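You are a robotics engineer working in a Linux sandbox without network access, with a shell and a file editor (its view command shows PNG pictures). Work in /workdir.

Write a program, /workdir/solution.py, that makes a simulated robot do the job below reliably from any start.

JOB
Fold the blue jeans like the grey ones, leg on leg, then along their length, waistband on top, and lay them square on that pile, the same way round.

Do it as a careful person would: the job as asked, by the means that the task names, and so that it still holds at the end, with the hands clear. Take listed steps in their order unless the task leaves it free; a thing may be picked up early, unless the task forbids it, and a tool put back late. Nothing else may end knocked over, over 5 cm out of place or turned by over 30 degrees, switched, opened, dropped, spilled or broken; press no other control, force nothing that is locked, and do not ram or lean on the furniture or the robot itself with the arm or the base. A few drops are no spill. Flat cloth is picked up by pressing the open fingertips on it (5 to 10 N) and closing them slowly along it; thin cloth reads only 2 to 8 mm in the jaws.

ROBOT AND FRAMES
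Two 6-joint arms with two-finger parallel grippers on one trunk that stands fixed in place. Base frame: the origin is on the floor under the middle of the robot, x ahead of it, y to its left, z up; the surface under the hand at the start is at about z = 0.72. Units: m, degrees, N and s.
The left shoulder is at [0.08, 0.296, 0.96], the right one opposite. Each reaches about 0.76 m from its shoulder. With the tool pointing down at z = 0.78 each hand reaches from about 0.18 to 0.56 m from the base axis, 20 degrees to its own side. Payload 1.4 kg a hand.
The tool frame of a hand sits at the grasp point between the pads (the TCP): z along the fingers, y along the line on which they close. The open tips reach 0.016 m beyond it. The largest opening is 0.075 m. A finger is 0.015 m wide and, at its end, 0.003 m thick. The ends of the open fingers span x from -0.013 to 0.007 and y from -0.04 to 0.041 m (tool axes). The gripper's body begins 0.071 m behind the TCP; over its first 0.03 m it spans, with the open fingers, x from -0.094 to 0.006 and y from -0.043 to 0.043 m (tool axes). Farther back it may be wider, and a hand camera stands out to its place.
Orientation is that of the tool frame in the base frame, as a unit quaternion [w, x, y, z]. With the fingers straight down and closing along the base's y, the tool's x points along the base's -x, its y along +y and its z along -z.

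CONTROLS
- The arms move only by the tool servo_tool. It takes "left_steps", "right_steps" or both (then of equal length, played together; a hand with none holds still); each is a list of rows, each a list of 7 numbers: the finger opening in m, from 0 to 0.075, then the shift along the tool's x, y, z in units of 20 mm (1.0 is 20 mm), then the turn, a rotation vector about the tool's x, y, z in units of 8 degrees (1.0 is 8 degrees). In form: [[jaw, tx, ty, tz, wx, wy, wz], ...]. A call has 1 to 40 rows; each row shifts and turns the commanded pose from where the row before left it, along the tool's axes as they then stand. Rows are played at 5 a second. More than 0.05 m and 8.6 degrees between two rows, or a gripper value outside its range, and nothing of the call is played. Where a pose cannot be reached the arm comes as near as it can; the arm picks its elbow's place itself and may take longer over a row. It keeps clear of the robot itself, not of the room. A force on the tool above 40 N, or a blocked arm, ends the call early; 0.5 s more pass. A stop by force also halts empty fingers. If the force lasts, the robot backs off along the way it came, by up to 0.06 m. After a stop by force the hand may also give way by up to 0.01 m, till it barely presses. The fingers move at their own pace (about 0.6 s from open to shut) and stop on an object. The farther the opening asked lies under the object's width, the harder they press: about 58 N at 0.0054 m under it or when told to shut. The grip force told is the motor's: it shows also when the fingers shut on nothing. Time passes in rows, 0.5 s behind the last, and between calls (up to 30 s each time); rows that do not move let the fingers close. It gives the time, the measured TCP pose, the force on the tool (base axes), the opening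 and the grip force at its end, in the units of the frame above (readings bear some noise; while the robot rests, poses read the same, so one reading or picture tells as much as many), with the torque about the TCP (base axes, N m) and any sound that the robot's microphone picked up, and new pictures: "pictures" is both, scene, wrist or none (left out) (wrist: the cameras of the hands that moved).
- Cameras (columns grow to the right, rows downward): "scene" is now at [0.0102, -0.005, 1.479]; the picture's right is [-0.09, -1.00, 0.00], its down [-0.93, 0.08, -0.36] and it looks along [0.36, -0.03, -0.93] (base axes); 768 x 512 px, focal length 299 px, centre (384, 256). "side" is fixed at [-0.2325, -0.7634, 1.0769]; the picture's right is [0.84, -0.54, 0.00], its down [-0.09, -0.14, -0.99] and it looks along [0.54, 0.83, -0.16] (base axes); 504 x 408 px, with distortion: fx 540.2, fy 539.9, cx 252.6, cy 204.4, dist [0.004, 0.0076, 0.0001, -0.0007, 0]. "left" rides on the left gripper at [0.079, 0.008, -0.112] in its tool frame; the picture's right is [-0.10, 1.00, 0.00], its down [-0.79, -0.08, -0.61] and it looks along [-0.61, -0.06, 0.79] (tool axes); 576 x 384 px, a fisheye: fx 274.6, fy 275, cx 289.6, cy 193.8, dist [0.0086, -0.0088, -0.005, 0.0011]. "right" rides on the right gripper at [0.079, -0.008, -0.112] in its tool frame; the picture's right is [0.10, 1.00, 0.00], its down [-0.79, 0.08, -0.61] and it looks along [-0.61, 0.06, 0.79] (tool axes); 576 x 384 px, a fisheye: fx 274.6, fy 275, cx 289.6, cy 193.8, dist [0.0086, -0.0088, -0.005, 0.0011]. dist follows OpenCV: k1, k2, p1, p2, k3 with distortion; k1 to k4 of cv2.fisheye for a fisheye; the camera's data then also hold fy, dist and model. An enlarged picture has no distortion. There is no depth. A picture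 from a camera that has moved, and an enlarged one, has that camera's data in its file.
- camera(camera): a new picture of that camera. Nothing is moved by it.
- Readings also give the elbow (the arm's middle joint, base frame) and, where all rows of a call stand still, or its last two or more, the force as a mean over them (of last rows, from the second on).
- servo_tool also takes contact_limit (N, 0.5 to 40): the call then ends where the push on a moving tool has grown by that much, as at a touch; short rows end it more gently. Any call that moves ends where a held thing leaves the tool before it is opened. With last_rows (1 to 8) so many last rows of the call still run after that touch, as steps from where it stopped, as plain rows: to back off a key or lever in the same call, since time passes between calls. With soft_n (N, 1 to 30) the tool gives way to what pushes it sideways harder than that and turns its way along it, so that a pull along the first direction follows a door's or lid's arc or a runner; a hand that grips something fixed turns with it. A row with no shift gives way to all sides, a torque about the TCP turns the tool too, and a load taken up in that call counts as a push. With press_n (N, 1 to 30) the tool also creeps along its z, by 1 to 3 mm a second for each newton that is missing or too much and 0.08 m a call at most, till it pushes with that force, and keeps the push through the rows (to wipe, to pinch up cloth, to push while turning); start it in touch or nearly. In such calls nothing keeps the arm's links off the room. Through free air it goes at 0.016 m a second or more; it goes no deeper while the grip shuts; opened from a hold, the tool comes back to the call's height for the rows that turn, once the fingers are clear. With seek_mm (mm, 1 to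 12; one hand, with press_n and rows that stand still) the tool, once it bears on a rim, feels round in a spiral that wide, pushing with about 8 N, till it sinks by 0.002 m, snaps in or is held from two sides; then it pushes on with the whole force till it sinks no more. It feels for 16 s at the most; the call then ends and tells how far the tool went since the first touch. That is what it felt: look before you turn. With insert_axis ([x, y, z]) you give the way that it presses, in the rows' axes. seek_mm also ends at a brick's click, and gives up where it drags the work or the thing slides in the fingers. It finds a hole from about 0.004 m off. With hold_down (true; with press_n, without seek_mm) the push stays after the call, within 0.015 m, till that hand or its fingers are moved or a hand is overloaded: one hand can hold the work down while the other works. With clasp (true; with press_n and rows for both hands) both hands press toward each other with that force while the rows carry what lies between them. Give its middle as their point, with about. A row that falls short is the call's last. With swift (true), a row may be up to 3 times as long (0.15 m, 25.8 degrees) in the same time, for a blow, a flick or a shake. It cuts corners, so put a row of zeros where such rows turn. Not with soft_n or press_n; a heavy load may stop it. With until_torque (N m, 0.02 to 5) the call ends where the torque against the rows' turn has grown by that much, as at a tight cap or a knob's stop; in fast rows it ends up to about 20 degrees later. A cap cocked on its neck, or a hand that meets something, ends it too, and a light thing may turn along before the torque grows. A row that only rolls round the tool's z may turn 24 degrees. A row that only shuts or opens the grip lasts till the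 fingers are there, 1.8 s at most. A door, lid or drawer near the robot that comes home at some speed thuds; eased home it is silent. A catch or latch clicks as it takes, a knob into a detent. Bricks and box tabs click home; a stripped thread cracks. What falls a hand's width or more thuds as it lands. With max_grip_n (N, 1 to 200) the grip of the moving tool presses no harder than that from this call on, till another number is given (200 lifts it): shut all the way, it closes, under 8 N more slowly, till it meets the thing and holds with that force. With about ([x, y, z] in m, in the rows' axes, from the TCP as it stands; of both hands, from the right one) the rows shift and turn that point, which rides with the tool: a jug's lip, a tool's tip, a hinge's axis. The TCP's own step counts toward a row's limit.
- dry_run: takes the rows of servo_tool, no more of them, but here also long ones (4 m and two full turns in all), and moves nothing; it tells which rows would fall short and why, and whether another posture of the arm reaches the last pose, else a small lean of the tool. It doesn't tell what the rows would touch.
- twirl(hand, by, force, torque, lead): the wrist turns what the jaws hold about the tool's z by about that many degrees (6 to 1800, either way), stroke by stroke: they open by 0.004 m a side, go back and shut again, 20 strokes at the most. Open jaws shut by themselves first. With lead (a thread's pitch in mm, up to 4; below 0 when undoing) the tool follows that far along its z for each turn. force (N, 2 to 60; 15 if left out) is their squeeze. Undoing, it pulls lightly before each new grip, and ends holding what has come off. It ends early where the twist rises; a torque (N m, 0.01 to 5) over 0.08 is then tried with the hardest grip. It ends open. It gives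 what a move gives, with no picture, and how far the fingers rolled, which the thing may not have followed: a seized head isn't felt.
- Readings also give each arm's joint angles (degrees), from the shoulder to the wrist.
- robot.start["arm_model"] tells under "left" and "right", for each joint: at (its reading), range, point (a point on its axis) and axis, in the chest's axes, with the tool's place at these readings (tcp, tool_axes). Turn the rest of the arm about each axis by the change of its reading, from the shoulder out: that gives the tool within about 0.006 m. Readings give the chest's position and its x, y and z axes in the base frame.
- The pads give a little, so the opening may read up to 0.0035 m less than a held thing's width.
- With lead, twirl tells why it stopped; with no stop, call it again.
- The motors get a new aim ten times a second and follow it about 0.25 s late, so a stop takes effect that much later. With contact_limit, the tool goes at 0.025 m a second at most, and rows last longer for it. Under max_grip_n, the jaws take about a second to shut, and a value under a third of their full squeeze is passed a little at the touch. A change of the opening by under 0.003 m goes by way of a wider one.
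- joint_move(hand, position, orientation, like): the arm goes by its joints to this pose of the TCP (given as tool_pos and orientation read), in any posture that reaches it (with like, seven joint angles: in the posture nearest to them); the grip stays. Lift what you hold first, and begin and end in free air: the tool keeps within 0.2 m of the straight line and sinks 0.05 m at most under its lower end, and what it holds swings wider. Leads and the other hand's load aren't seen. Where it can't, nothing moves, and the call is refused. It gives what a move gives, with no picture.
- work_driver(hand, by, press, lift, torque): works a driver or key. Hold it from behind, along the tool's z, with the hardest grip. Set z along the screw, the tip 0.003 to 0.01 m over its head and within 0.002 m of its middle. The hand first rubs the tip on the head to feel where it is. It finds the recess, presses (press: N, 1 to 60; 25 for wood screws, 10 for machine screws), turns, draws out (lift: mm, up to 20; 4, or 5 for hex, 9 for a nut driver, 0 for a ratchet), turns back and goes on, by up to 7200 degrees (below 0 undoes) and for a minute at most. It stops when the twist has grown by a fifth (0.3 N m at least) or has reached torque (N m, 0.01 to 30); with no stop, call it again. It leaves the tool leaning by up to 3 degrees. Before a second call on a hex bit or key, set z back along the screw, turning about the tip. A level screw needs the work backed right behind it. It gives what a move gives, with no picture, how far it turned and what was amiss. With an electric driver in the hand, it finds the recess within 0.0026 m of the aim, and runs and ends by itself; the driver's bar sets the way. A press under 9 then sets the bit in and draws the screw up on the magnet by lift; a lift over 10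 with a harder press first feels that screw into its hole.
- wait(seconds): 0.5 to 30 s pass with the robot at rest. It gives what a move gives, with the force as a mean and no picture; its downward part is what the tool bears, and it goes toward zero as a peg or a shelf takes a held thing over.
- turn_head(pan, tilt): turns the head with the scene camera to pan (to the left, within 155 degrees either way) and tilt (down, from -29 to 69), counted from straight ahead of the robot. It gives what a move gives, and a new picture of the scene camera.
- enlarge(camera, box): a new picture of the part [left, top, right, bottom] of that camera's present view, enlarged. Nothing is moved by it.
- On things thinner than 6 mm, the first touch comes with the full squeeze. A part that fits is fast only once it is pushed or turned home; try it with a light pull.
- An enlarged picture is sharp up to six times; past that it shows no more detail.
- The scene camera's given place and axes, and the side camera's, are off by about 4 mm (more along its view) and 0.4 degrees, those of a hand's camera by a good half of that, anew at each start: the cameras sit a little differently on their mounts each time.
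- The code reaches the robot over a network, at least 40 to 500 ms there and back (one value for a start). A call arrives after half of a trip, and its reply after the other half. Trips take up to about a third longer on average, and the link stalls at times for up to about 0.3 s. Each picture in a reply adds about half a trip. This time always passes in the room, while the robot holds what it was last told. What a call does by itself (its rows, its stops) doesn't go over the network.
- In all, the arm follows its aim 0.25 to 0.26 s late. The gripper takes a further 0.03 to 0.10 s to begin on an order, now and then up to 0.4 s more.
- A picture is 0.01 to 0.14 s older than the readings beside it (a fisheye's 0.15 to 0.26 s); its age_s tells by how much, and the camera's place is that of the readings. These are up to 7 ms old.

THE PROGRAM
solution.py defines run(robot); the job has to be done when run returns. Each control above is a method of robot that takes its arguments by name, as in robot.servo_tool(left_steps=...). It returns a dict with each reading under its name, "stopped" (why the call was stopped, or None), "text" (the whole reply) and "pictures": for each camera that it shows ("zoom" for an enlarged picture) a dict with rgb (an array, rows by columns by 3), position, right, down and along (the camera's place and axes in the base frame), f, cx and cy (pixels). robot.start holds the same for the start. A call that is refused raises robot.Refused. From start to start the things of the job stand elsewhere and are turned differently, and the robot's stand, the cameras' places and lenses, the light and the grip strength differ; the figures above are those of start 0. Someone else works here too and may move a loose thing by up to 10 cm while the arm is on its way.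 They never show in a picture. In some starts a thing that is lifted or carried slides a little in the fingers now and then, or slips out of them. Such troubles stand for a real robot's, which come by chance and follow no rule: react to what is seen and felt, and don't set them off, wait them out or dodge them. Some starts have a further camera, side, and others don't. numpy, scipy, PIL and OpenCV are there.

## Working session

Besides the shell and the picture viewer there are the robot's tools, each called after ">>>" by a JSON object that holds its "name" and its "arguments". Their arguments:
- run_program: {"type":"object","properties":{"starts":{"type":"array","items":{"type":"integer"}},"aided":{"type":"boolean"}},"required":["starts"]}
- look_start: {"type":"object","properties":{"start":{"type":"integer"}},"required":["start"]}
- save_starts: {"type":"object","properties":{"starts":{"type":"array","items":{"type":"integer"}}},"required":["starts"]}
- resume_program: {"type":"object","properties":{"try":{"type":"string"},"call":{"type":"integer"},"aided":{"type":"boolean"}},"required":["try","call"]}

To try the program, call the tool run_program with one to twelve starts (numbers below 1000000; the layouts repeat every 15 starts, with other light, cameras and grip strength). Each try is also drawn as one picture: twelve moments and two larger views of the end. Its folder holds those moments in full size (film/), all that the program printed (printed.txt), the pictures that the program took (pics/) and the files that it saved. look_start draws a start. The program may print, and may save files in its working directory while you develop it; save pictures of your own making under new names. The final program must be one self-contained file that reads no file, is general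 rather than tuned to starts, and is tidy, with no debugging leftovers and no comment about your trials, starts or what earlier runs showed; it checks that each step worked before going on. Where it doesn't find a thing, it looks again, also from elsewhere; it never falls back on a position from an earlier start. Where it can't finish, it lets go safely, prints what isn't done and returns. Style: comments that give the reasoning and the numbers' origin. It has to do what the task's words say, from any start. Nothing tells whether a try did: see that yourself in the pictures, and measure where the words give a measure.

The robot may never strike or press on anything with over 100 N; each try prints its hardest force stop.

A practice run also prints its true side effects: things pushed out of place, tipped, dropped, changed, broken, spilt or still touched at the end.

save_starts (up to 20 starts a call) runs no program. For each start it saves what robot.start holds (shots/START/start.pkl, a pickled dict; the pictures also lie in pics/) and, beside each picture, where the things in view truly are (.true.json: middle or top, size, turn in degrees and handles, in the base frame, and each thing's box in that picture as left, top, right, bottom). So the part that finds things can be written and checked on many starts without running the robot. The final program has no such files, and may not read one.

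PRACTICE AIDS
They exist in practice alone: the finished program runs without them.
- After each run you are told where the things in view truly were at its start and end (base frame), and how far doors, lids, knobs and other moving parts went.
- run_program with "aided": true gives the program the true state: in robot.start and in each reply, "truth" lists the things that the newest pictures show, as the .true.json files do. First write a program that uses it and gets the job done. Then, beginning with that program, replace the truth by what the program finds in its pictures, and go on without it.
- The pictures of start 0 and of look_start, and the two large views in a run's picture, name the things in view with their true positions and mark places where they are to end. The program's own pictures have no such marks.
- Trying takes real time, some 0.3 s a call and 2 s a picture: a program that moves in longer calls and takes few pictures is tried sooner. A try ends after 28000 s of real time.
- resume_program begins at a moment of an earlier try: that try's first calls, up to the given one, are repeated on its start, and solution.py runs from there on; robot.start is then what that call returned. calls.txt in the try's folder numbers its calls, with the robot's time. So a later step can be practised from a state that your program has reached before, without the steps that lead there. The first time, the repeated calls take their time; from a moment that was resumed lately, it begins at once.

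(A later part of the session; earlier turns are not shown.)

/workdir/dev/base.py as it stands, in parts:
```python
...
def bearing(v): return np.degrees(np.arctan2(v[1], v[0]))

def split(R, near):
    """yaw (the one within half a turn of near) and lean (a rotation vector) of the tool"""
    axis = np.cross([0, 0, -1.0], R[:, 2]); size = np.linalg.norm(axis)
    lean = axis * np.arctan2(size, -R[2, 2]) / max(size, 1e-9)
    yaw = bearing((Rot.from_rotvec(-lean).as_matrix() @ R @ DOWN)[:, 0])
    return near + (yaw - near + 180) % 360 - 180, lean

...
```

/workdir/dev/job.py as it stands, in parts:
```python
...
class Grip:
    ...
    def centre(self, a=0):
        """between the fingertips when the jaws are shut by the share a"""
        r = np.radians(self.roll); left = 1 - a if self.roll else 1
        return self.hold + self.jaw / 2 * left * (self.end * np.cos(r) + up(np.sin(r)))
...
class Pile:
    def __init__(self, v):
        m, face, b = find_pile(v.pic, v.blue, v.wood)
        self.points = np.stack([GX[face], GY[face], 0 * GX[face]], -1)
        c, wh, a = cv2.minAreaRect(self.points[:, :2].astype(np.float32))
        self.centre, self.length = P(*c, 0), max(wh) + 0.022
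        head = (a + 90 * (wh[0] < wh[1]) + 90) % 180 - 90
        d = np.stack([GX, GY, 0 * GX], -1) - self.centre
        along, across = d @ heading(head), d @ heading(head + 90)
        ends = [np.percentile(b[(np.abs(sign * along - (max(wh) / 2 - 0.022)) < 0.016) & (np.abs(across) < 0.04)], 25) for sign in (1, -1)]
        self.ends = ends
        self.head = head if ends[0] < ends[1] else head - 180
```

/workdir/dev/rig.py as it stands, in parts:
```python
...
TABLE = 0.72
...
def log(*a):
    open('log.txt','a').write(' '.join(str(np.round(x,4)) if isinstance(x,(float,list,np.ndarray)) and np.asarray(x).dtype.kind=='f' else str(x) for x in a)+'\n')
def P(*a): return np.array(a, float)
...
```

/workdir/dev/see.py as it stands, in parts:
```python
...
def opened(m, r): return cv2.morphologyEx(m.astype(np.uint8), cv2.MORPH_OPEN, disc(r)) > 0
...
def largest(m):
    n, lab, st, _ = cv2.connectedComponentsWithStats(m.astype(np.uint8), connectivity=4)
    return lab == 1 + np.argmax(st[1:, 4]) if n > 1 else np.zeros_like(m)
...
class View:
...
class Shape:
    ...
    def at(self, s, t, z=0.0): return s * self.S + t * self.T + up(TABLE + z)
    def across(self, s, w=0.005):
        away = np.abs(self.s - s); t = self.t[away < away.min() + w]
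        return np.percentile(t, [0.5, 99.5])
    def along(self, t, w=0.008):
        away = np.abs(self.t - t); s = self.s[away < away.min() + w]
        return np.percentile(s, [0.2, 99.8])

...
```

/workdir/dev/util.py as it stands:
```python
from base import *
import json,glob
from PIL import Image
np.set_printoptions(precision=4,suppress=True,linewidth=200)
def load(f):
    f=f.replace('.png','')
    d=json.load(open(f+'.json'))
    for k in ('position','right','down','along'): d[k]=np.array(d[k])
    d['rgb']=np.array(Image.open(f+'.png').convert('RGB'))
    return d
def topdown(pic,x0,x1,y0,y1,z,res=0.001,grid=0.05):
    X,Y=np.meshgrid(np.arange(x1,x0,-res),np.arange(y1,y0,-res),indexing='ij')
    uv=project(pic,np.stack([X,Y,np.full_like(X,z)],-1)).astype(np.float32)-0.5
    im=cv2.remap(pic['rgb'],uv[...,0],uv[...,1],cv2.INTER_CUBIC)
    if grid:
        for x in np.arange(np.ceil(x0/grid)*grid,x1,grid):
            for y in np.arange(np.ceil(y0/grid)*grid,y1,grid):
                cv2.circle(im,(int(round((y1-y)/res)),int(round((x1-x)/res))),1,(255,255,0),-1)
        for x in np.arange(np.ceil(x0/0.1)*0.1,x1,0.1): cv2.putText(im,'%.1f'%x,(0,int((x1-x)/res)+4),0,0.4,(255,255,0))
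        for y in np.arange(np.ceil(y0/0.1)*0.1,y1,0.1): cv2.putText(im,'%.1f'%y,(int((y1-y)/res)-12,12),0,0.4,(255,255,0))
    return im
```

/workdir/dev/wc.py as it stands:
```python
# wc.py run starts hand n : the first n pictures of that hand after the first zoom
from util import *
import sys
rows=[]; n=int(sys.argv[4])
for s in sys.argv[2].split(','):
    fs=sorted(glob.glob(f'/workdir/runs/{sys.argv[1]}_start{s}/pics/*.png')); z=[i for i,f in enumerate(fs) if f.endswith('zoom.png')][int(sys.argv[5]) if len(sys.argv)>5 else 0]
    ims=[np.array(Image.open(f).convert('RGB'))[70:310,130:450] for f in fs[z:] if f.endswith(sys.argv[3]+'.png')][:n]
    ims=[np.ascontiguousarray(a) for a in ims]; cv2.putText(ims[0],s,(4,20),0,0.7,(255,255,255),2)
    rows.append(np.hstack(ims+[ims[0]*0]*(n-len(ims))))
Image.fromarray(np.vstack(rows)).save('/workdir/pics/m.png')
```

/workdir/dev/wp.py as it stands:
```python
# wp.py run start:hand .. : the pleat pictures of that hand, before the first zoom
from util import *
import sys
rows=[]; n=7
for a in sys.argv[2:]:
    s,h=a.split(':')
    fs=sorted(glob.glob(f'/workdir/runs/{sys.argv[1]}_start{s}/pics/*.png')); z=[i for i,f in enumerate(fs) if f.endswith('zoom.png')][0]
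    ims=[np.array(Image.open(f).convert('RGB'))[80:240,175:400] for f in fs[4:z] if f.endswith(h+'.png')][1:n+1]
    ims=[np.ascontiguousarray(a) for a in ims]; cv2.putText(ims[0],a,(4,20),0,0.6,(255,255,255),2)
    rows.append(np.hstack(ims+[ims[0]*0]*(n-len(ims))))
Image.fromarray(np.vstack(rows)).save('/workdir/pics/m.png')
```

```bash
cd /workdir/dev; for d in ../runs/031_*; do echo $d $(grep -h variant $d/log.txt); grep -h "  w \|GAVE\|TEXT\|!!" $d/log.txt | cut -c1-150; done; python3 stages.py 031 0.0016 all 0 1; python3 -c "
from PIL import Image; import numpy as np
a=np.array(Image.open('../pics/m.png')); h=len(a)//2; Image.fromarray(np.hstack([a[:h],a[h:]])).save('../pics/m.png')"
```

```text
../runs/031_start149 variant 1
  w ['left', 'right'] [0.     0.0057] [6.1 8.7] [0.     0.0057] [41.9  6.7]
   TEXT ['stopped in row 7 (left hand): the force on the tool passed its limit at 40 N (the readings are from after the stop); the commanded pose is n
  w ['left'] [0.] [10.9] [0.] [36.6]
  w ['left'] [0.] [9.] [0.] [39.9]
  w ['left'] [0.] [15.] [0.] [41.4]
   !! ik miss left [0.7655 0.0993 0.746 ] 0.0062 [ 21.  85.  42. -14. 114.  16.]
   !! ik miss left [0.7789 0.1034 0.751 ] 0.0134 [ 21.  86.  42. -20. 115.  16.]
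   TEXT ['stopped in row 7 (left hand): the arm was blocked; the commanded pose is now the measured one']
   TEXT ['stopped in row 7 (left hand): the arm was blocked; the commanded pose is now the measured one']
   TEXT ['stopped in row 14 (left hand): the arm was blocked; the commanded pose is now the measured one']
  w ['left'] [0.] [2.1] [0.] [41.]
   !! ik miss left [0.7972 0.1015 0.762 ] 0.0188 [ 16.  84.  42. -15.  98.  17.]
   !! ik miss left [0.8039 0.1035 0.746 ] 0.0256 [ 15.  85.  42. -17.  96.  18.]
   !! ik miss left [0.8106 0.1055 0.742 ] 0.0307 [ 15.  86.  42. -18.  95.  19.]
   !! ik miss left [0.824  0.1096 0.762 ] 0.0359 [ 14.  85.  42. -20.  95.  19.]
   !! ik miss left [0.8308 0.1116 0.757 ] 0.0418 [ 13.  87.  42. -26.  90.  19.]
   !! ik miss left [0.8308 0.1116 0.738 ] 0.047 [ 13.  87.  42. -21.  92.  21.]
   TEXT ['stopped in row 8 (left hand): the arm was blocked; the commanded pose is now the measured one']
   TEXT ['stopped in row 8 (left hand): the arm was blocked; the commanded pose is now the measured one']
   TEXT ['stopped in row 13 (left hand): the arm was blocked; the commanded pose is now the measured one']
  w ['left'] [0.0001] [0.8] [0.0001] [38.5]
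GAVE UP no grip
../runs/031_start150 variant 0
  w ['left', 'right'] [0.004 0.002] [8.1 8.7] [0.004 0.002] [58.2 57.7]
  w ['right'] [0.0037] [11.] [0.0034] [58.]
  w ['left'] [0.0083] [-0.4] [0.0079] [30.2]
../runs/031_start152 variant 2
  w ['left', 'right'] [0.0001 0.0054] [ 8.4 10.3] [0.0001 0.0053] [44.4  6.9]
  w ['left'] [0.0001] [15.3] [0.0001] [44.4]
  w ['left'] [0.] [10.] [0.] [41.6]
  w ['left'] [0.] [14.4] [0.] [39.1]
  w ['left'] [0.0002] [11.5] [0.0002] [42.2]
  w ['left'] [0.] [14.9] [0.] [44.4]
GAVE UP no grip
../runs/031_start153 variant 0
  w ['left', 'right'] [0.     0.0071] [7.5 9.2] [0.    0.007] [44.3 19.1]
  w ['left'] [0.0037] [8.8] [0.0034] [8.9]
  w ['left'] [0.0084] [1.8] [0.0084] [25.1]
../runs/031_start156 variant 1
  w ['left', 'right'] [0.0038 0.006 ] [ 6.6 11.8] [0.0038 0.0049] [56.5  8.4]
  w ['left'] [0.0082] [0.2] [0.0082] [37.]
../runs/031_start157 variant 0
  w ['left', 'right'] [0.    0.006] [6.9 9.9] [0.    0.005] [40.5  5.6]
  w ['left'] [0.] [8.4] [0.] [37.2]
  w ['left'] [0.] [8.3] [0.] [32.5]
  w ['left'] [0.0022] [9.4] [0.0022] [51.9]
  w ['left'] [0.0021] [7.] [0.0021] [51.8]
  w ['left'] [0.0026] [2.6] [0.0024] [52.4]
  w ['left'] [0.] [2.1] [0.] [40.]
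  w ['left'] [0.] [1.2] [0.] [40.]
  w ['left'] [0.0002] [1.3] [0.0002] [33.]
  w ['left'] [0.0002] [2.7] [0.0002] [40.4]
  w ['left'] [0.0024] [2.1] [0.0026] [52.6]
../runs/031_start158 variant 2
  w ['left', 'right'] [0.0001 0.0047] [9.3 6.9] [0.0001 0.0046] [41.2  6.1]
  w ['left'] [0.0012] [8.2] [0.0013] [0.1]
  w ['left'] [0.] [10.7] [0.] [29.8]
  w ['left'] [0.] [17.3] [0.] [41.9]
  w ['left'] [0.0043] [11.3] [0.0042] [8.7]
  w ['left'] [0.0002] [6.5] [0.0002] [42.2]
  w ['left'] [0.0001] [7.] [0.0001] [41.6]
  w ['left'] [0.0003] [8.1] [0.0003] [37.3]
  w ['left'] [0.] [8.] [0.] [41.5]
  w ['left'] [0.] [5.6] [0.] [42.2]
  w ['left'] [0.] [7.4] [0.] [39.4]
GAVE UP no grip
../runs/031_start159 variant 2
  w ['left', 'right'] [0.0008 0.0039] [ 8.8 10.6] [0.0003 0.0038] [ 0.1 52.7]
  w ['left'] [0.0037] [9.] [0.0034] [10.7]
  w ['left'] [0.0046] [4.] [0.0042] [5.5]
../runs/031_start161 variant 2
  w ['left', 'right'] [0.0001 0.0056] [6.1 7.8] [0.0001 0.0031] [43.4 55.8]
  w ['left'] [0.] [9.9] [0.] [42.8]
  w ['left'] [0.] [14.4] [0.] [43.]
   !! ik miss left [0.7947 0.2095 0.748 ] 0.0084 [  8.  84.  42. -11.  97.  10.]
   !! ik miss left [0.8082 0.2132 0.743 ] 0.0141 [  7.  85.  42. -15.  95.  11.]
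   !! ik miss left [0.8216 0.217  0.748 ] 0.0217 [  6.  85.  42. -18.  93.  11.]
   !! ik miss left [0.8216 0.217  0.723 ] 0.0271 [  6.  87.  42. -19.  92.  12.]
   !! ik miss left [0.8351 0.2208 0.743 ] 0.0324 [  5.  86.  42. -20.  91.  13.]
   !! ik miss left [0.8486 0.2246 0.763 ] 0.0393 [  5.  85.  42. -21.  90.  13.]
   !! ik miss left [0.8486 0.2246 0.737 ] 0.0452 [  4.  88.  42. -26.  88.  14.]
   TEXT ['stopped in row 8 (left hand): the arm was blocked; the commanded pose is now the measured one']
   TEXT ['stopped in row 14 (left hand): the arm was blocked; the commanded pose is now the measured one']
  w ['left'] [0.0001] [2.9] [0.0001] [41.9]
   TEXT ['stopped in row 8 (left hand): the arm was blocked; the commanded pose is now the measured one']
   TEXT ['stopped in row 9 (left hand): the arm was blocked; the commanded pose is now the measured one']
   TEXT ['stopped in row 9 (left hand): the arm was blocked; the commanded pose is now the measured one']
   TEXT ['stopped in row 8 (left hand): the arm was blocked; the commanded pose is now the measured one']
   TEXT ['stopped in row 8 (left hand): the arm was blocked; the commanded pose is now the measured one']
   TEXT ['stopped in row 14 (left hand): the arm was blocked; the commanded pose is now the measured one']
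  w ['left'] [0.] [2.] [0.] [43.]
   TEXT ['stopped in row 8 (left hand): the arm was blocked; the commanded pose is now the measured one']
   TEXT ['stopped in row 8 (left hand): the arm was blocked; the commanded pose is now the measured one']
   TEXT ['stopped in row 8 (left hand): the arm was blocked; the commanded pose is now the measured one']
   TEXT ['stopped in row 8 (left hand): the arm was blocked; the commanded pose is now the measured one']
   TEXT ['stopped in row 14 (left hand): the arm was blocked; the commanded pose is now the measured one']
  w ['left'] [0.] [2.9] [0.] [42.4]
GAVE UP no grip
../runs/031_start167 variant 1
  w ['left', 'right'] [0.0026 0.0033] [ 8.  10.3] [0.0026 0.0032] [58.  57.5]
  w ['left'] [0.0011] [10.1] [0.0011] [58.4]
  w ['left'] [0.] [10.7] [0.] [45.3]
  w ['left'] [0.] [13.7] [0.] [44.1]
  w ['left'] [0.] [12.1] [0.] [44.7]
  w ['left'] [0.0014] [9.9] [0.0014] [57.4]
GAVE UP no grip
../runs/031_start173 variant 1
  w ['left', 'right'] [0.0016 0.0031] [9.4 6.8] [0.0016 0.0031] [54.3 54.3]
  w ['left'] [0.] [10.5] [0.] [41.2]
  w ['left'] [0.0018] [10.2] [0.0018] [54.1]
  w ['left'] [0.0067] [11.5] [0.0067] [12.7]
  w ['left'] [0.0026] [4.1] [0.0025] [53.9]
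  w ['left'] [0.0012] [4.4] [0.0012] [53.7]
  w ['left'] [0.0019] [3.3] [0.0019] [48.9]
  w ['left'] [0.002] [3.4] [0.002] [47.3]
  w ['left'] [0.0017] [3.7] [0.0017] [54.4]
  w ['left'] [0.002] [3.1] [0.002] [53.9]
../runs/031_start176 variant 0
  w ['left', 'right'] [0.0014 0.0032] [6.9 7.7] [0.0014 0.0031] [56.1 56.1]
  w ['left'] [0.0017] [8.1] [0.0017] [56.3]
  w ['left'] [0.0042] [7.9] [0.0037] [6.1]
  w ['left'] [0.0087] [0.1] [0.0086] [25.1]
```

View /workdir/pics/m.png

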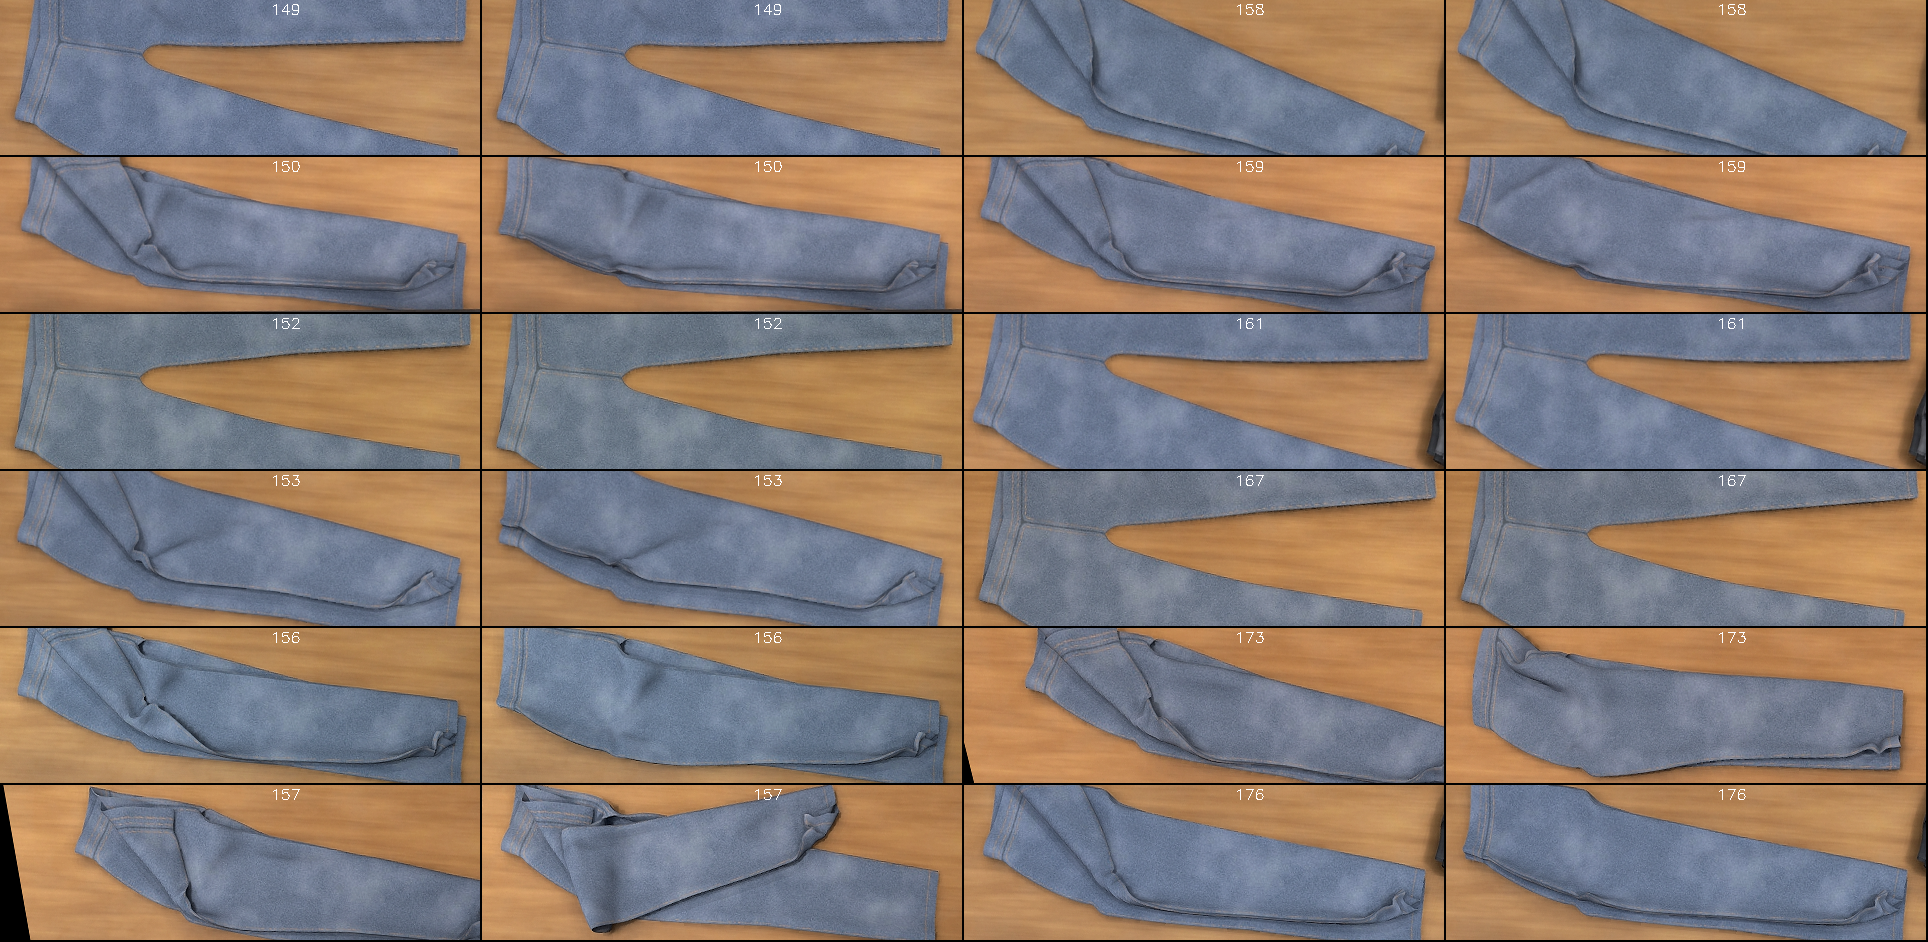

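```bash
cd /workdir/dev && for s in 149 153 157 167 176; do echo $s; sed -n '/^legs/,/off/p' ../runs/031_start$s/log.txt | grep "settle l\|  w " | head -8| cut -c1-125; done; python3 wp.py 031 149:left 153:left 157:left 167:left 176:left 159:left; cp ../pics/m.png ../pics/m1.png; python3 wc.py 031 157,158,173,153,176 left 5; grep -h "ear" ../runs/031_start{157,158,173,153,176}/log.txt
```

```text
149
  settle l [0.0205] F [-0.8 -0.9  7.7] tq 0.14 trim 0.0 err [ 1. -3. -2.] lean 43
  settle l [0.0025] F [-2.1  1.3  6.8] tq -0.02 trim -0.8 err [ 1.  1. -2.] lean 44
  w ['left', 'right'] [0.     0.0057] [6.1 8.7] [0.     0.0057] [41.9  6.7]
  settle l [0.0283] F [-9.8  5.2  9.5] tq -0.08 trim -0.7 err [ 1.  1. -2.] lean 44
  settle l [0.0305] F [-13.5   5.   11.1] tq 0.11 trim -0.2 err [-2. -1. -5.] lean 46
  settle l [-0.0045] F [-10.    2.9  12. ] tq 0.23 trim -0.8 err [-8.  3. -8.] lean 49
  w ['left'] [0.] [10.9] [0.] [36.6]
  settle l [0.0013] F [-6.4  1.5  9.8] tq 0.19 trim -2.2 err [-8.  5. -8.] lean 49
153
  settle l [0.0195] F [-12.9   2.3  11.8] tq 0.09 trim 0.0 err [ 2. -3.  7.] lean 41
  settle l [0.0075] F [-6.6  1.4  9.6] tq 0.12 trim -0.6 err [ 2. -5.  9.] lean 45
  settle l [0.0005] F [-2.2  0.   9.4] tq 0.09 trim -1.2 err [ 3. -6.  9.] lean 45
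  w ['left', 'right'] [0.     0.0071] [7.5 9.2] [0.    0.007] [44.3 19.1]
  settle l [0.0073] F [-10.1   2.5   9.5] tq -0.03 trim -1.8 err [ 8. -4.  9.] lean 45
  settle l [-0.0005] F [-5.1  1.   9. ] tq 0.16 trim -1.6 err [ 8. -5.  9.] lean 46
  w ['left'] [0.0037] [8.8] [0.0034] [8.9]
157
  settle l [0.018] F [0.7 0.  8.2] tq 0.13 trim 0.0 err [-5. -3. -2.] lean 27
  settle l [0.004] F [-4.3  0.4  7.8] tq 0.13 trim -0.8 err [-6. -0. -3.] lean 29
  settle l [-0.0005] F [-2.6  0.3  8.4] tq 0.12 trim -1.5 err [-8.  1. -3.] lean 31
  w ['left', 'right'] [0.    0.006] [6.9 9.9] [0.    0.005] [40.5  5.6]
  settle l [0.025] F [-4.9  2.6  8.4] tq 0.12 trim -2.3 err [-5. -0. -4.] lean 33
  settle l [0.014] F [ 1.7 -3.1  9.8] tq 0.14 trim -3.0 err [-4. -1. -5.] lean 38
  settle l [-0.0145] F [-6.6  2.   9.3] tq 0.09 trim -3.9 err [-5.  1. -6.] lean 40
  settle l [0.011] F [-0.6 -0.2  8.4] tq 0.18 trim -4.4 err [-4.  1. -4.] lean 38
167
  settle l [-0.011] F [-0.7  0.3  6.8] tq 0.12 trim 0.0 err [ 3. -7.  8.] lean 48
  settle l [0.] F [-10.2   7.7   9.2] tq -0.02 trim -0.7 err [ 5. -4.  8.] lean 47
  w ['left', 'right'] [0.0026 0.0033] [ 8.  10.3] [0.0026 0.0032] [58.  57.5]
  settle l [0.045] F [-8.6  4.5  9.9] tq 0.23 trim -0.6 err [ 2. -8.  8.] lean 48
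  settle l [0.0103] F [-5.   1.5  9.6] tq 0.25 trim -2.0 err [ 4. -5.  9.] lean 52
  settle l [0.005] F [-7.5  3.4 10.8] tq 0.22 trim -3.5 err [ 3. -2.  8.] lean 54
  settle l [0.0133] F [-5.7  0.4 10.4] tq 0.33 trim -4.8 err [ 1. -4.  6.] lean 54
  w ['left'] [0.0011] [10.1] [0.0011] [58.4]
176
  settle l [0.011] F [-6.2  2.   8.2] tq -0.02 trim 0.0 err [-0. -5. -1.] lean 42
  settle l [0.0065] F [-7.9  2.1  9.3] tq -0.12 trim 0.1 err [-2. -4. -0.] lean 44
  settle l [-0.0015] F [-5.   0.9  7.9] tq -0.01 trim 0.8 err [-0.  0. -0.] lean 44
  w ['left', 'right'] [0.0014 0.0032] [6.9 7.7] [0.0014 0.0031] [56.1 56.1]
  settle l [-0.0012] F [-0.8  0.5  8.6] tq 0.19 trim 0.9 err [ 2. -2. -0.] lean 44
  w ['left'] [0.0017] [8.1] [0.0017] [56.3]
  settle l [0.0288] F [-3.6  0.7  7.7] tq -0.09 trim -0.3 err [ 0. -4. -0.] lean 44
  settle l [-0.0062] F [ 0.7 -0.4  6.3] tq 0.15 trim 0.3 err [ 2.  1. -2.] lean 47
  ear [0.4088 0.1419 0.735 ] -92.8555 tip [0.4357 0.1406 0.735 ] wrist None
  ear [0.6299 0.2613 0.735 ] -100.4502 tip [0.6561 0.2545 0.735 ] wrist [0.6933 0.2415 0.735 ]
  ear [0.5617 0.2729 0.735 ] -76.7799 tip [0.5897 0.2805 0.735 ] wrist [0.5981 0.2753 0.735 ]
  ear [0.5405 0.2412 0.735 ] -93.551 tip [0.5622 0.2348 0.735 ] wrist [0.5743 0.2371 0.735 ]
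  ear [0.5286 0.2251 0.735 ] -85.2055 tip [0.5519 0.223  0.735 ] wrist [0.5491 0.2318 0.735 ]
```

View /workdir/pics/m1.png

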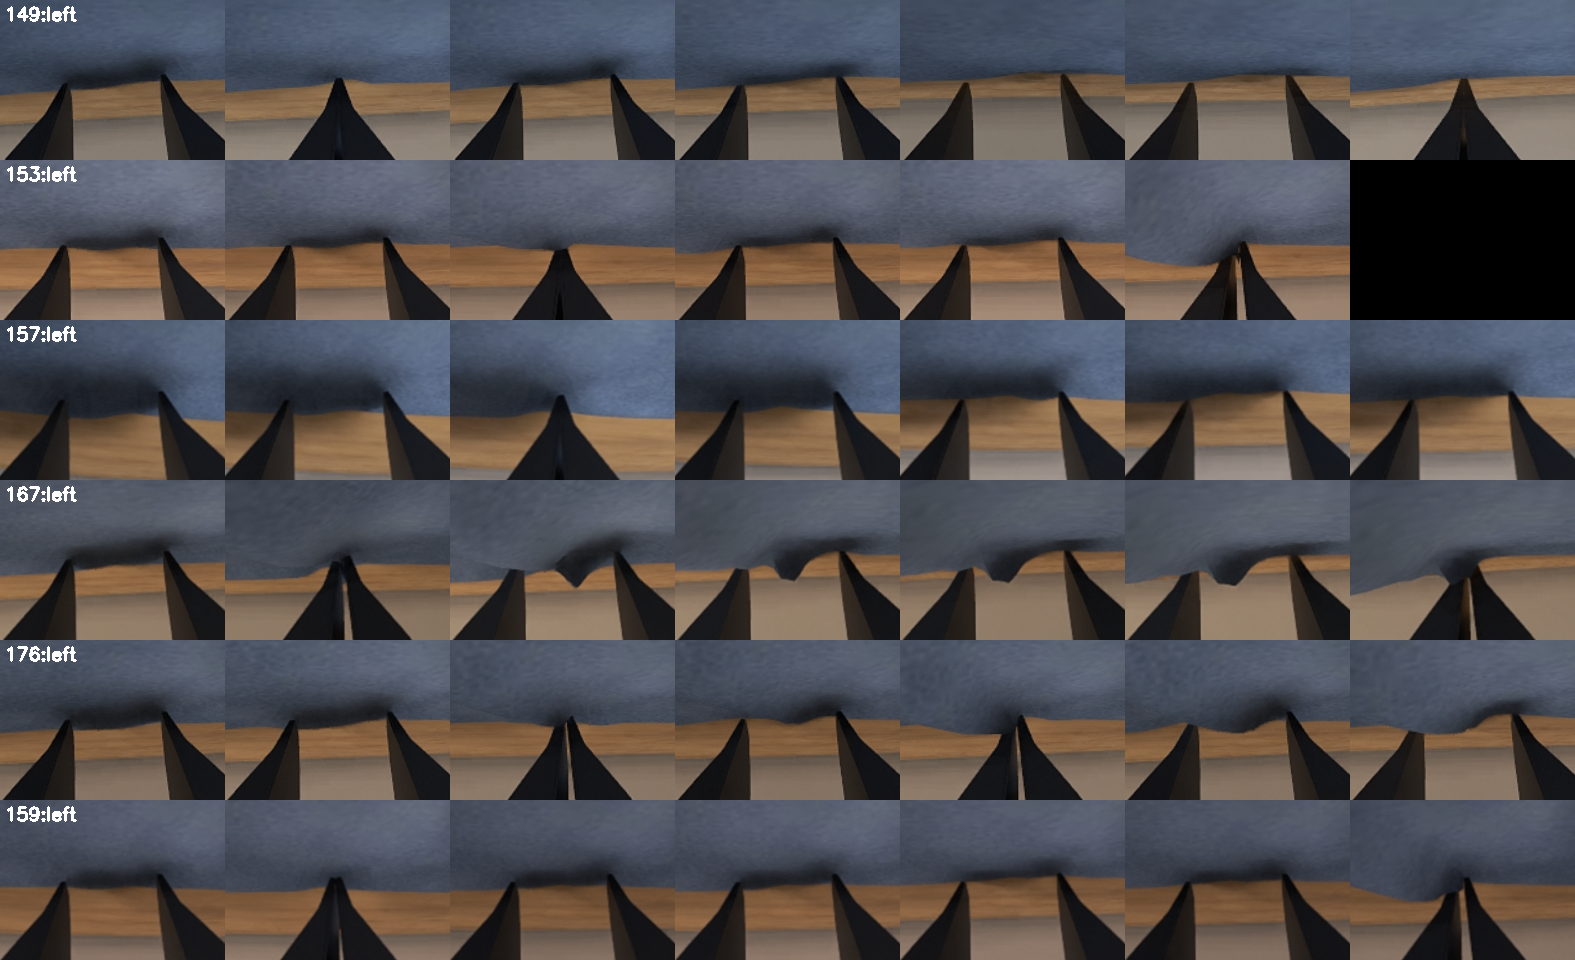

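View /workdir/pics/m.png

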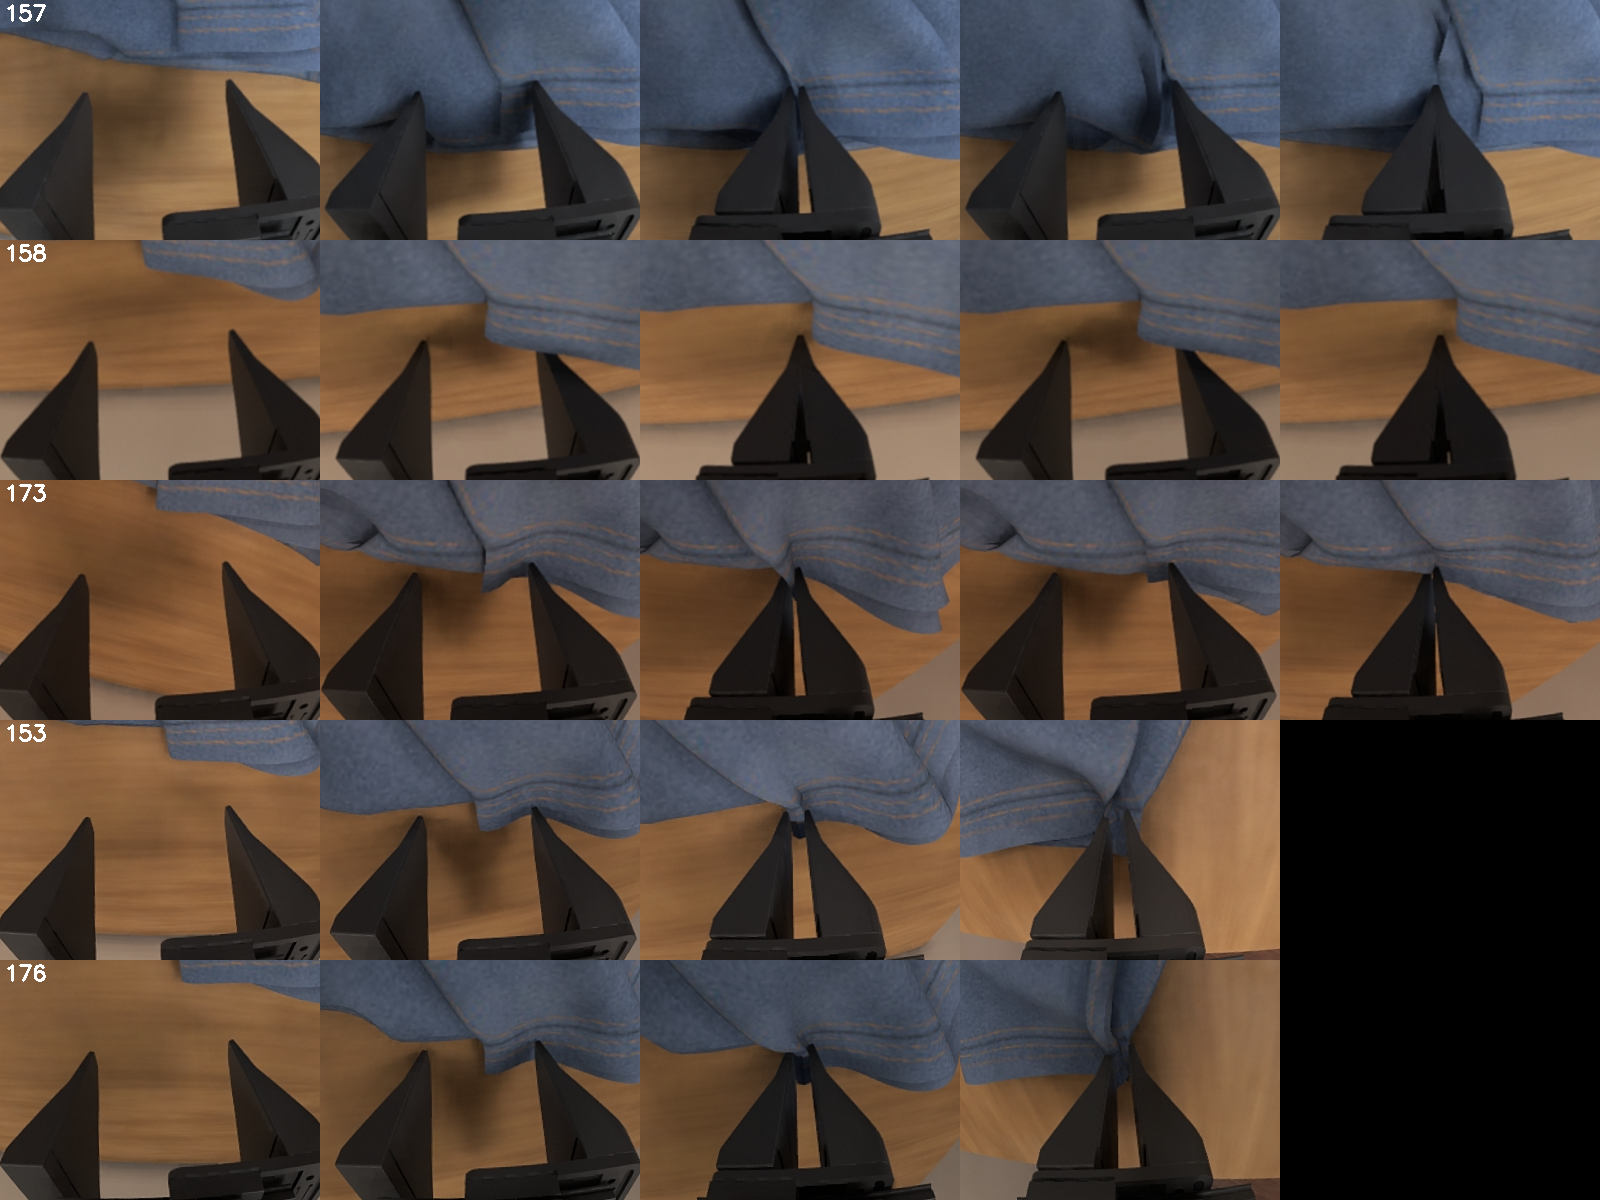

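```bash
cd /workdir/dev && python3 - <<'E'
from util import *
import re
T={0:(.358,-.507,-88),1:(.349,-.503,-76),3:(.408,-.523,-92),5:(.375,-.574,-112),7:(.364,-.58,-100),8:(.506,-.446,-105),10:(.405,-.505,-108),13:(.382,-.49,-81),14:(.394,-.619,-93)}
ims=[]
for k in (0,5,8,14):
    d=f'/workdir/runs/027_start{k}'; sc=sorted(glob.glob(d+'/pics/*scene.png')); c=T[k]
    a=[topdown(load(f),c[0]-0.25,c[0]+0.25,c[1]-0.22,c[1]+0.22,0.785,0.0017,0)[:290,:256] for f in sc[-3:]]
    w=cv2.resize(np.array(Image.open(sorted(glob.glob(d+'/pics/*right.png'))[-1]).convert('RGB')),(435,290))
    ims.append(np.hstack(a+[w]))
Image.fromarray(np.vstack(ims)).save('/workdir/pics/m.png')
for k in T:
    L=open(f'/workdir/runs/027_start{k}/log.txt').read().split('\n')
    print(k,[l for l in L if 'flip' in l][-1][-22:],[l for l in L if l.startswith('TRUE end')][-1][9:260],T[k])
E
```

```text
0 short 12.1921 flip 180 [ 0.345 -0.527  0.787] [[0.206, -0.442, 0.784], [0.222, -0.626, 0.794], [0.457, -0.598, 0.789], [0.467, -0.428, 0.786]] 0.824 (0.358, -0.507, -88)
1 short 22.7214 flip 180 [ 0.354 -0.509  0.79 ] [[0.191, -0.464, 0.785], [0.266, -0.65, 0.792], [0.478, -0.539, 0.782], [0.462, -0.407, 0.81]] 0.835 (0.349, -0.503, -76)
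3 421 short 14.63 flip 0 [ 0.383 -0.537  0.786] [[0.254, -0.437, 0.77], [0.251, -0.626, 0.775], [0.498, -0.623, 0.789], [0.503, -0.437, 0.791]] 0.819 (0.408, -0.523, -92)
5 .3014 short 0.0 flip 0 [ 0.365 -0.557  0.788] [[0.275, -0.423, 0.781], [0.204, -0.583, 0.791], [0.453, -0.677, 0.781], [0.493, -0.516, 0.796]] 0.818 (0.375, -0.574, -112)
7 4 short 12.7451 flip 0 [ 0.356 -0.593  0.788] [[0.256, -0.457, 0.777], [0.2, -0.649, 0.781], [0.438, -0.7, 0.784], [0.515, -0.542, 0.787]] 0.815 (0.364, -0.58, -100)
8 .4101 short 0.0 flip 0 [ 0.499 -0.45   0.79 ] [[0.409, -0.317, 0.783], [0.349, -0.51, 0.78], [0.595, -0.556, 0.787], [0.633, -0.421, 0.792]] 0.826 (0.506, -0.446, -105)
10 .3098 short 0.0 flip 0 [ 0.413 -0.513  0.789] [[0.319, -0.381, 0.789], [0.257, -0.544, 0.79], [0.499, -0.626, 0.781], [0.546, -0.477, 0.802]] 0.829 (0.405, -0.505, -108)
13 short 20.1459 flip 180 [ 0.394 -0.47   0.792] [[0.246, -0.396, 0.796], [0.274, -0.578, 0.8], [0.517, -0.53, 0.788], [0.521, -0.392, 0.802]] 0.842 (0.382, -0.49, -81)
14 short 17.4321 flip 180 [ 0.407 -0.64   0.792] [[0.271, -0.562, 0.792], [0.303, -0.743, 0.792], [0.534, -0.672, 0.813], [0.522, -0.542, 0.793]] 0.829 (0.394, -0.619, -93)
```

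View /workdir/pics/m.png

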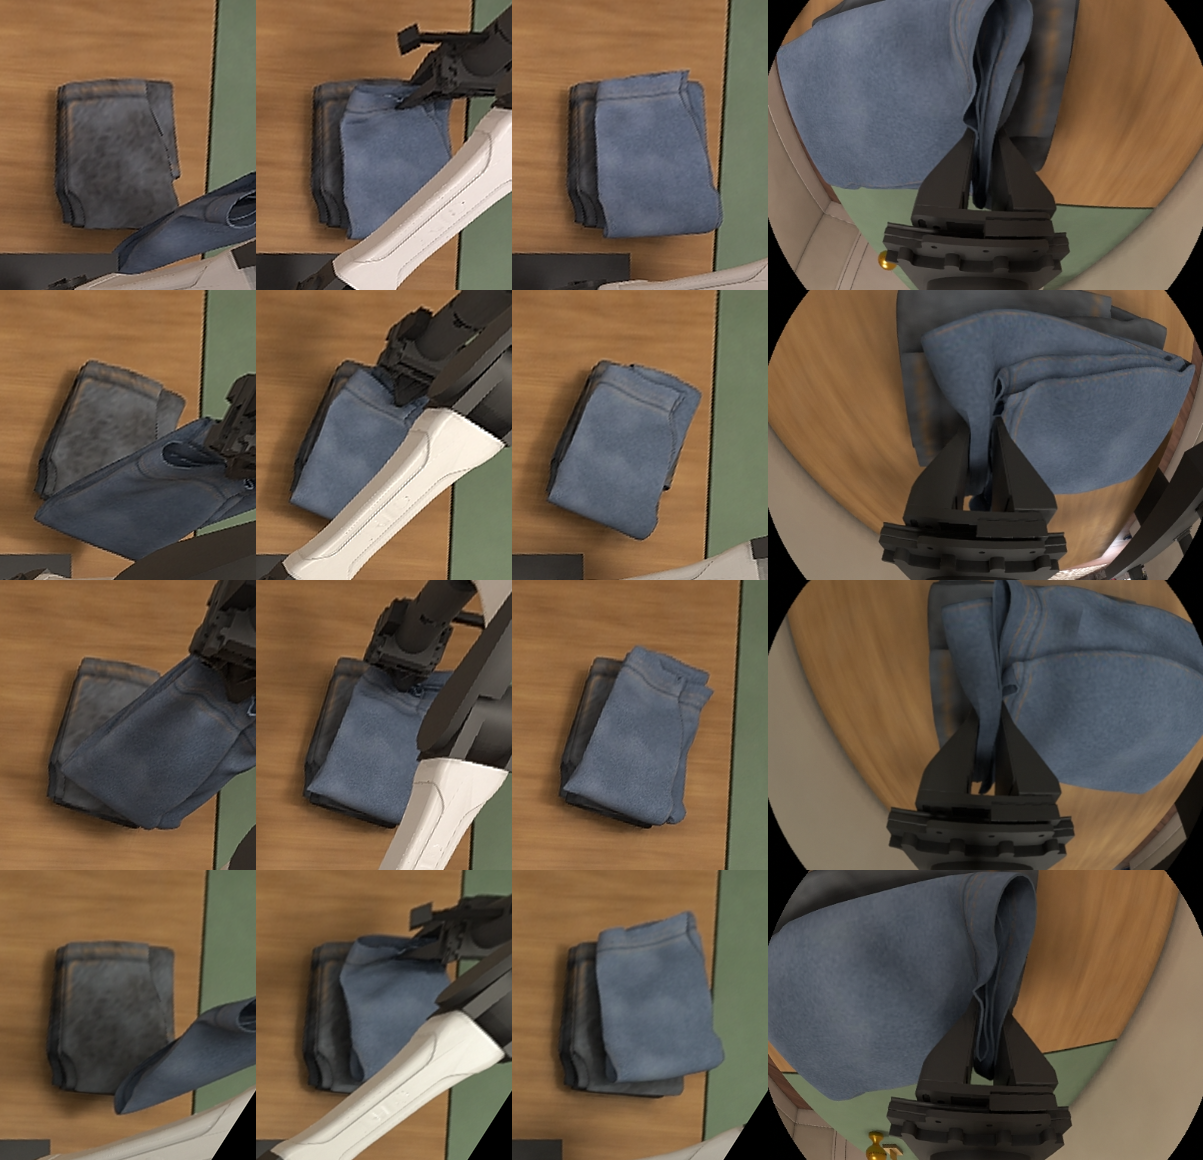

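```bash
cd /workdir/dev && python3 - <<'E'
s=open('job.py').read()
s=s.replace("        self.ends = ends\n","        self.ends = ends; self.tint = np.median(b[face])\n")
s+='''
def misfit(pic, pile, length, width):
    """how far the bundle's middle lies from the pile's, and by what angle it is turned; from its edge and end that face the camera"""
    v = View(pic, TABLE + 0.068)
    sh = Shape(largest(opened(v.blue & (v.b > (pile.tint + v.level) / 2), 0.004)), pile.head)
    ss = sh.s0 + np.linspace(0.035, 0.16, 11)
    slope, left = np.polyfit(ss - sh.s0 - length / 2, [sh.across(s, 0.003)[1] for s in ss], 1)
    t = left - slope * length / 2 - 0.03
    near = sh.along(t)[0] + slope * (width / 2 - 0.03)
    return (sh.at(near + length / 2, left - width / 2) - pile.centre) * P(1, 1, 0), np.degrees(np.arctan(slope))
'''
open('job.py','w').write(s)
E
cat > tlay.py <<'E'
from util import *
for f in ('rig.py','see.py','job.py'): exec(open(f).read())
import re,sys
T={0:(.358,-.507,-88),1:(.349,-.503,-76),3:(.408,-.523,-92),5:(.375,-.574,-112),7:(.364,-.58,-100),8:(.506,-.446,-105),10:(.405,-.505,-108),13:(.382,-.49,-81),14:(.394,-.619,-93)}
for k in T:
    d=f'/workdir/runs/027_start{k}'; sc=sorted(glob.glob(d+'/pics/*scene.png')); L=open(d+'/log.txt').read().split('\n')
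    pile=Pile(View(load(sc[2])))
    v=[float(x) for x in re.findall(r'-?\d+\.\d*',[l for l in L if l.startswith('TRUE end')][-1])]; c=np.array(v[:2]); cs=np.array(v[3:15]).reshape(4,3)
    nf=[float(x) for x in re.findall(r'-?\d+\.\d*',[l for l in L if 'near far' in l][-1])]; size=float([l for l in L if l.startswith('carry')][-1].split()[1])
    ang=bearing(cs[2]+cs[3]-cs[0]-cs[1])-T[k][2]-90
    a=misfit(load(sc[-2]),pile,size,nf[1]-nf[0]); b=misfit(load(sc[-1]),pile,size,nf[1]-nf[0])
    print(k,'size %.3f %.3f'%(size,nf[1]-nf[0]),'pile err',((pile.centre[:2]-T[k][:2])*1000).round(),'%.1f'%(pile.head-T[k][2]-90),'| true',((c-T[k][:2])*1000).round(),((cs.mean(0)[:2]-T[k][:2])*1000).round(),'%.0f'%ang,'| held',(a[0][:2]*1000).round(),'%.0f'%a[1],'| end',(b[0][:2]*1000).round(),'%.0f'%b[1])
E
python3 tlay.py
```

```text
0 size 0.265 0.183 pile err [ 1. -0.] -2.0 | true [-13. -20.] [-20. -16.] 3 | held [-17. -17.] 3 | end [-11. -12.] 7
1 size 0.297 0.176 pile err [-8. -4.] 0.3 | true [ 5. -6.] [  0. -12.] 5 | held [32. -8.] -3 | end [ 10. -11.] -2
3 size 0.273 0.193 pile err [5. 4.] 2.0 | true [-25. -14.] [-31.  -8.] 2 | held [-25.  -6.] 3 | end [-26.  -7.] 0
5 size 0.272 0.180 pile err [ 1. 13.] -0.2 | true [-10.  17.] [-19.  24.] 0 | held [-20.  15.] -1 | end [-17.  14.] -2
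7 size 0.280 0.190 pile err [ 8. -2.] -1.3 | true [ -8. -13.] [-12.  -7.] -5 | held [-8. -7.] -2 | end [-9. -9.] -4
8 size 0.278 0.187 pile err [-2.  6.] -0.9 | true [-7. -4.] [-10.  -5.] -3 | held [-15. -21.] -8 | end [-15. -20.] -9
10 size 0.269 0.177 pile err [12. -0.] -2.0 | true [ 8. -8.] [ 0. -2.] -3 | held [ 0. -6.] 1 | end [ 3. -7.] 1
13 size 0.291 0.181 pile err [5. 7.] 0.3 | true [12. 20.] [ 7. 16.] -3 | held [11.  3.] -12 | end [10.  4.] -12
14 size 0.267 0.186 pile err [14.  4.] -0.0 | true [ 13. -21.] [ 14. -11.] 14 | held [ 30. -25.] 11 | end [ 16. -21.] 10
```

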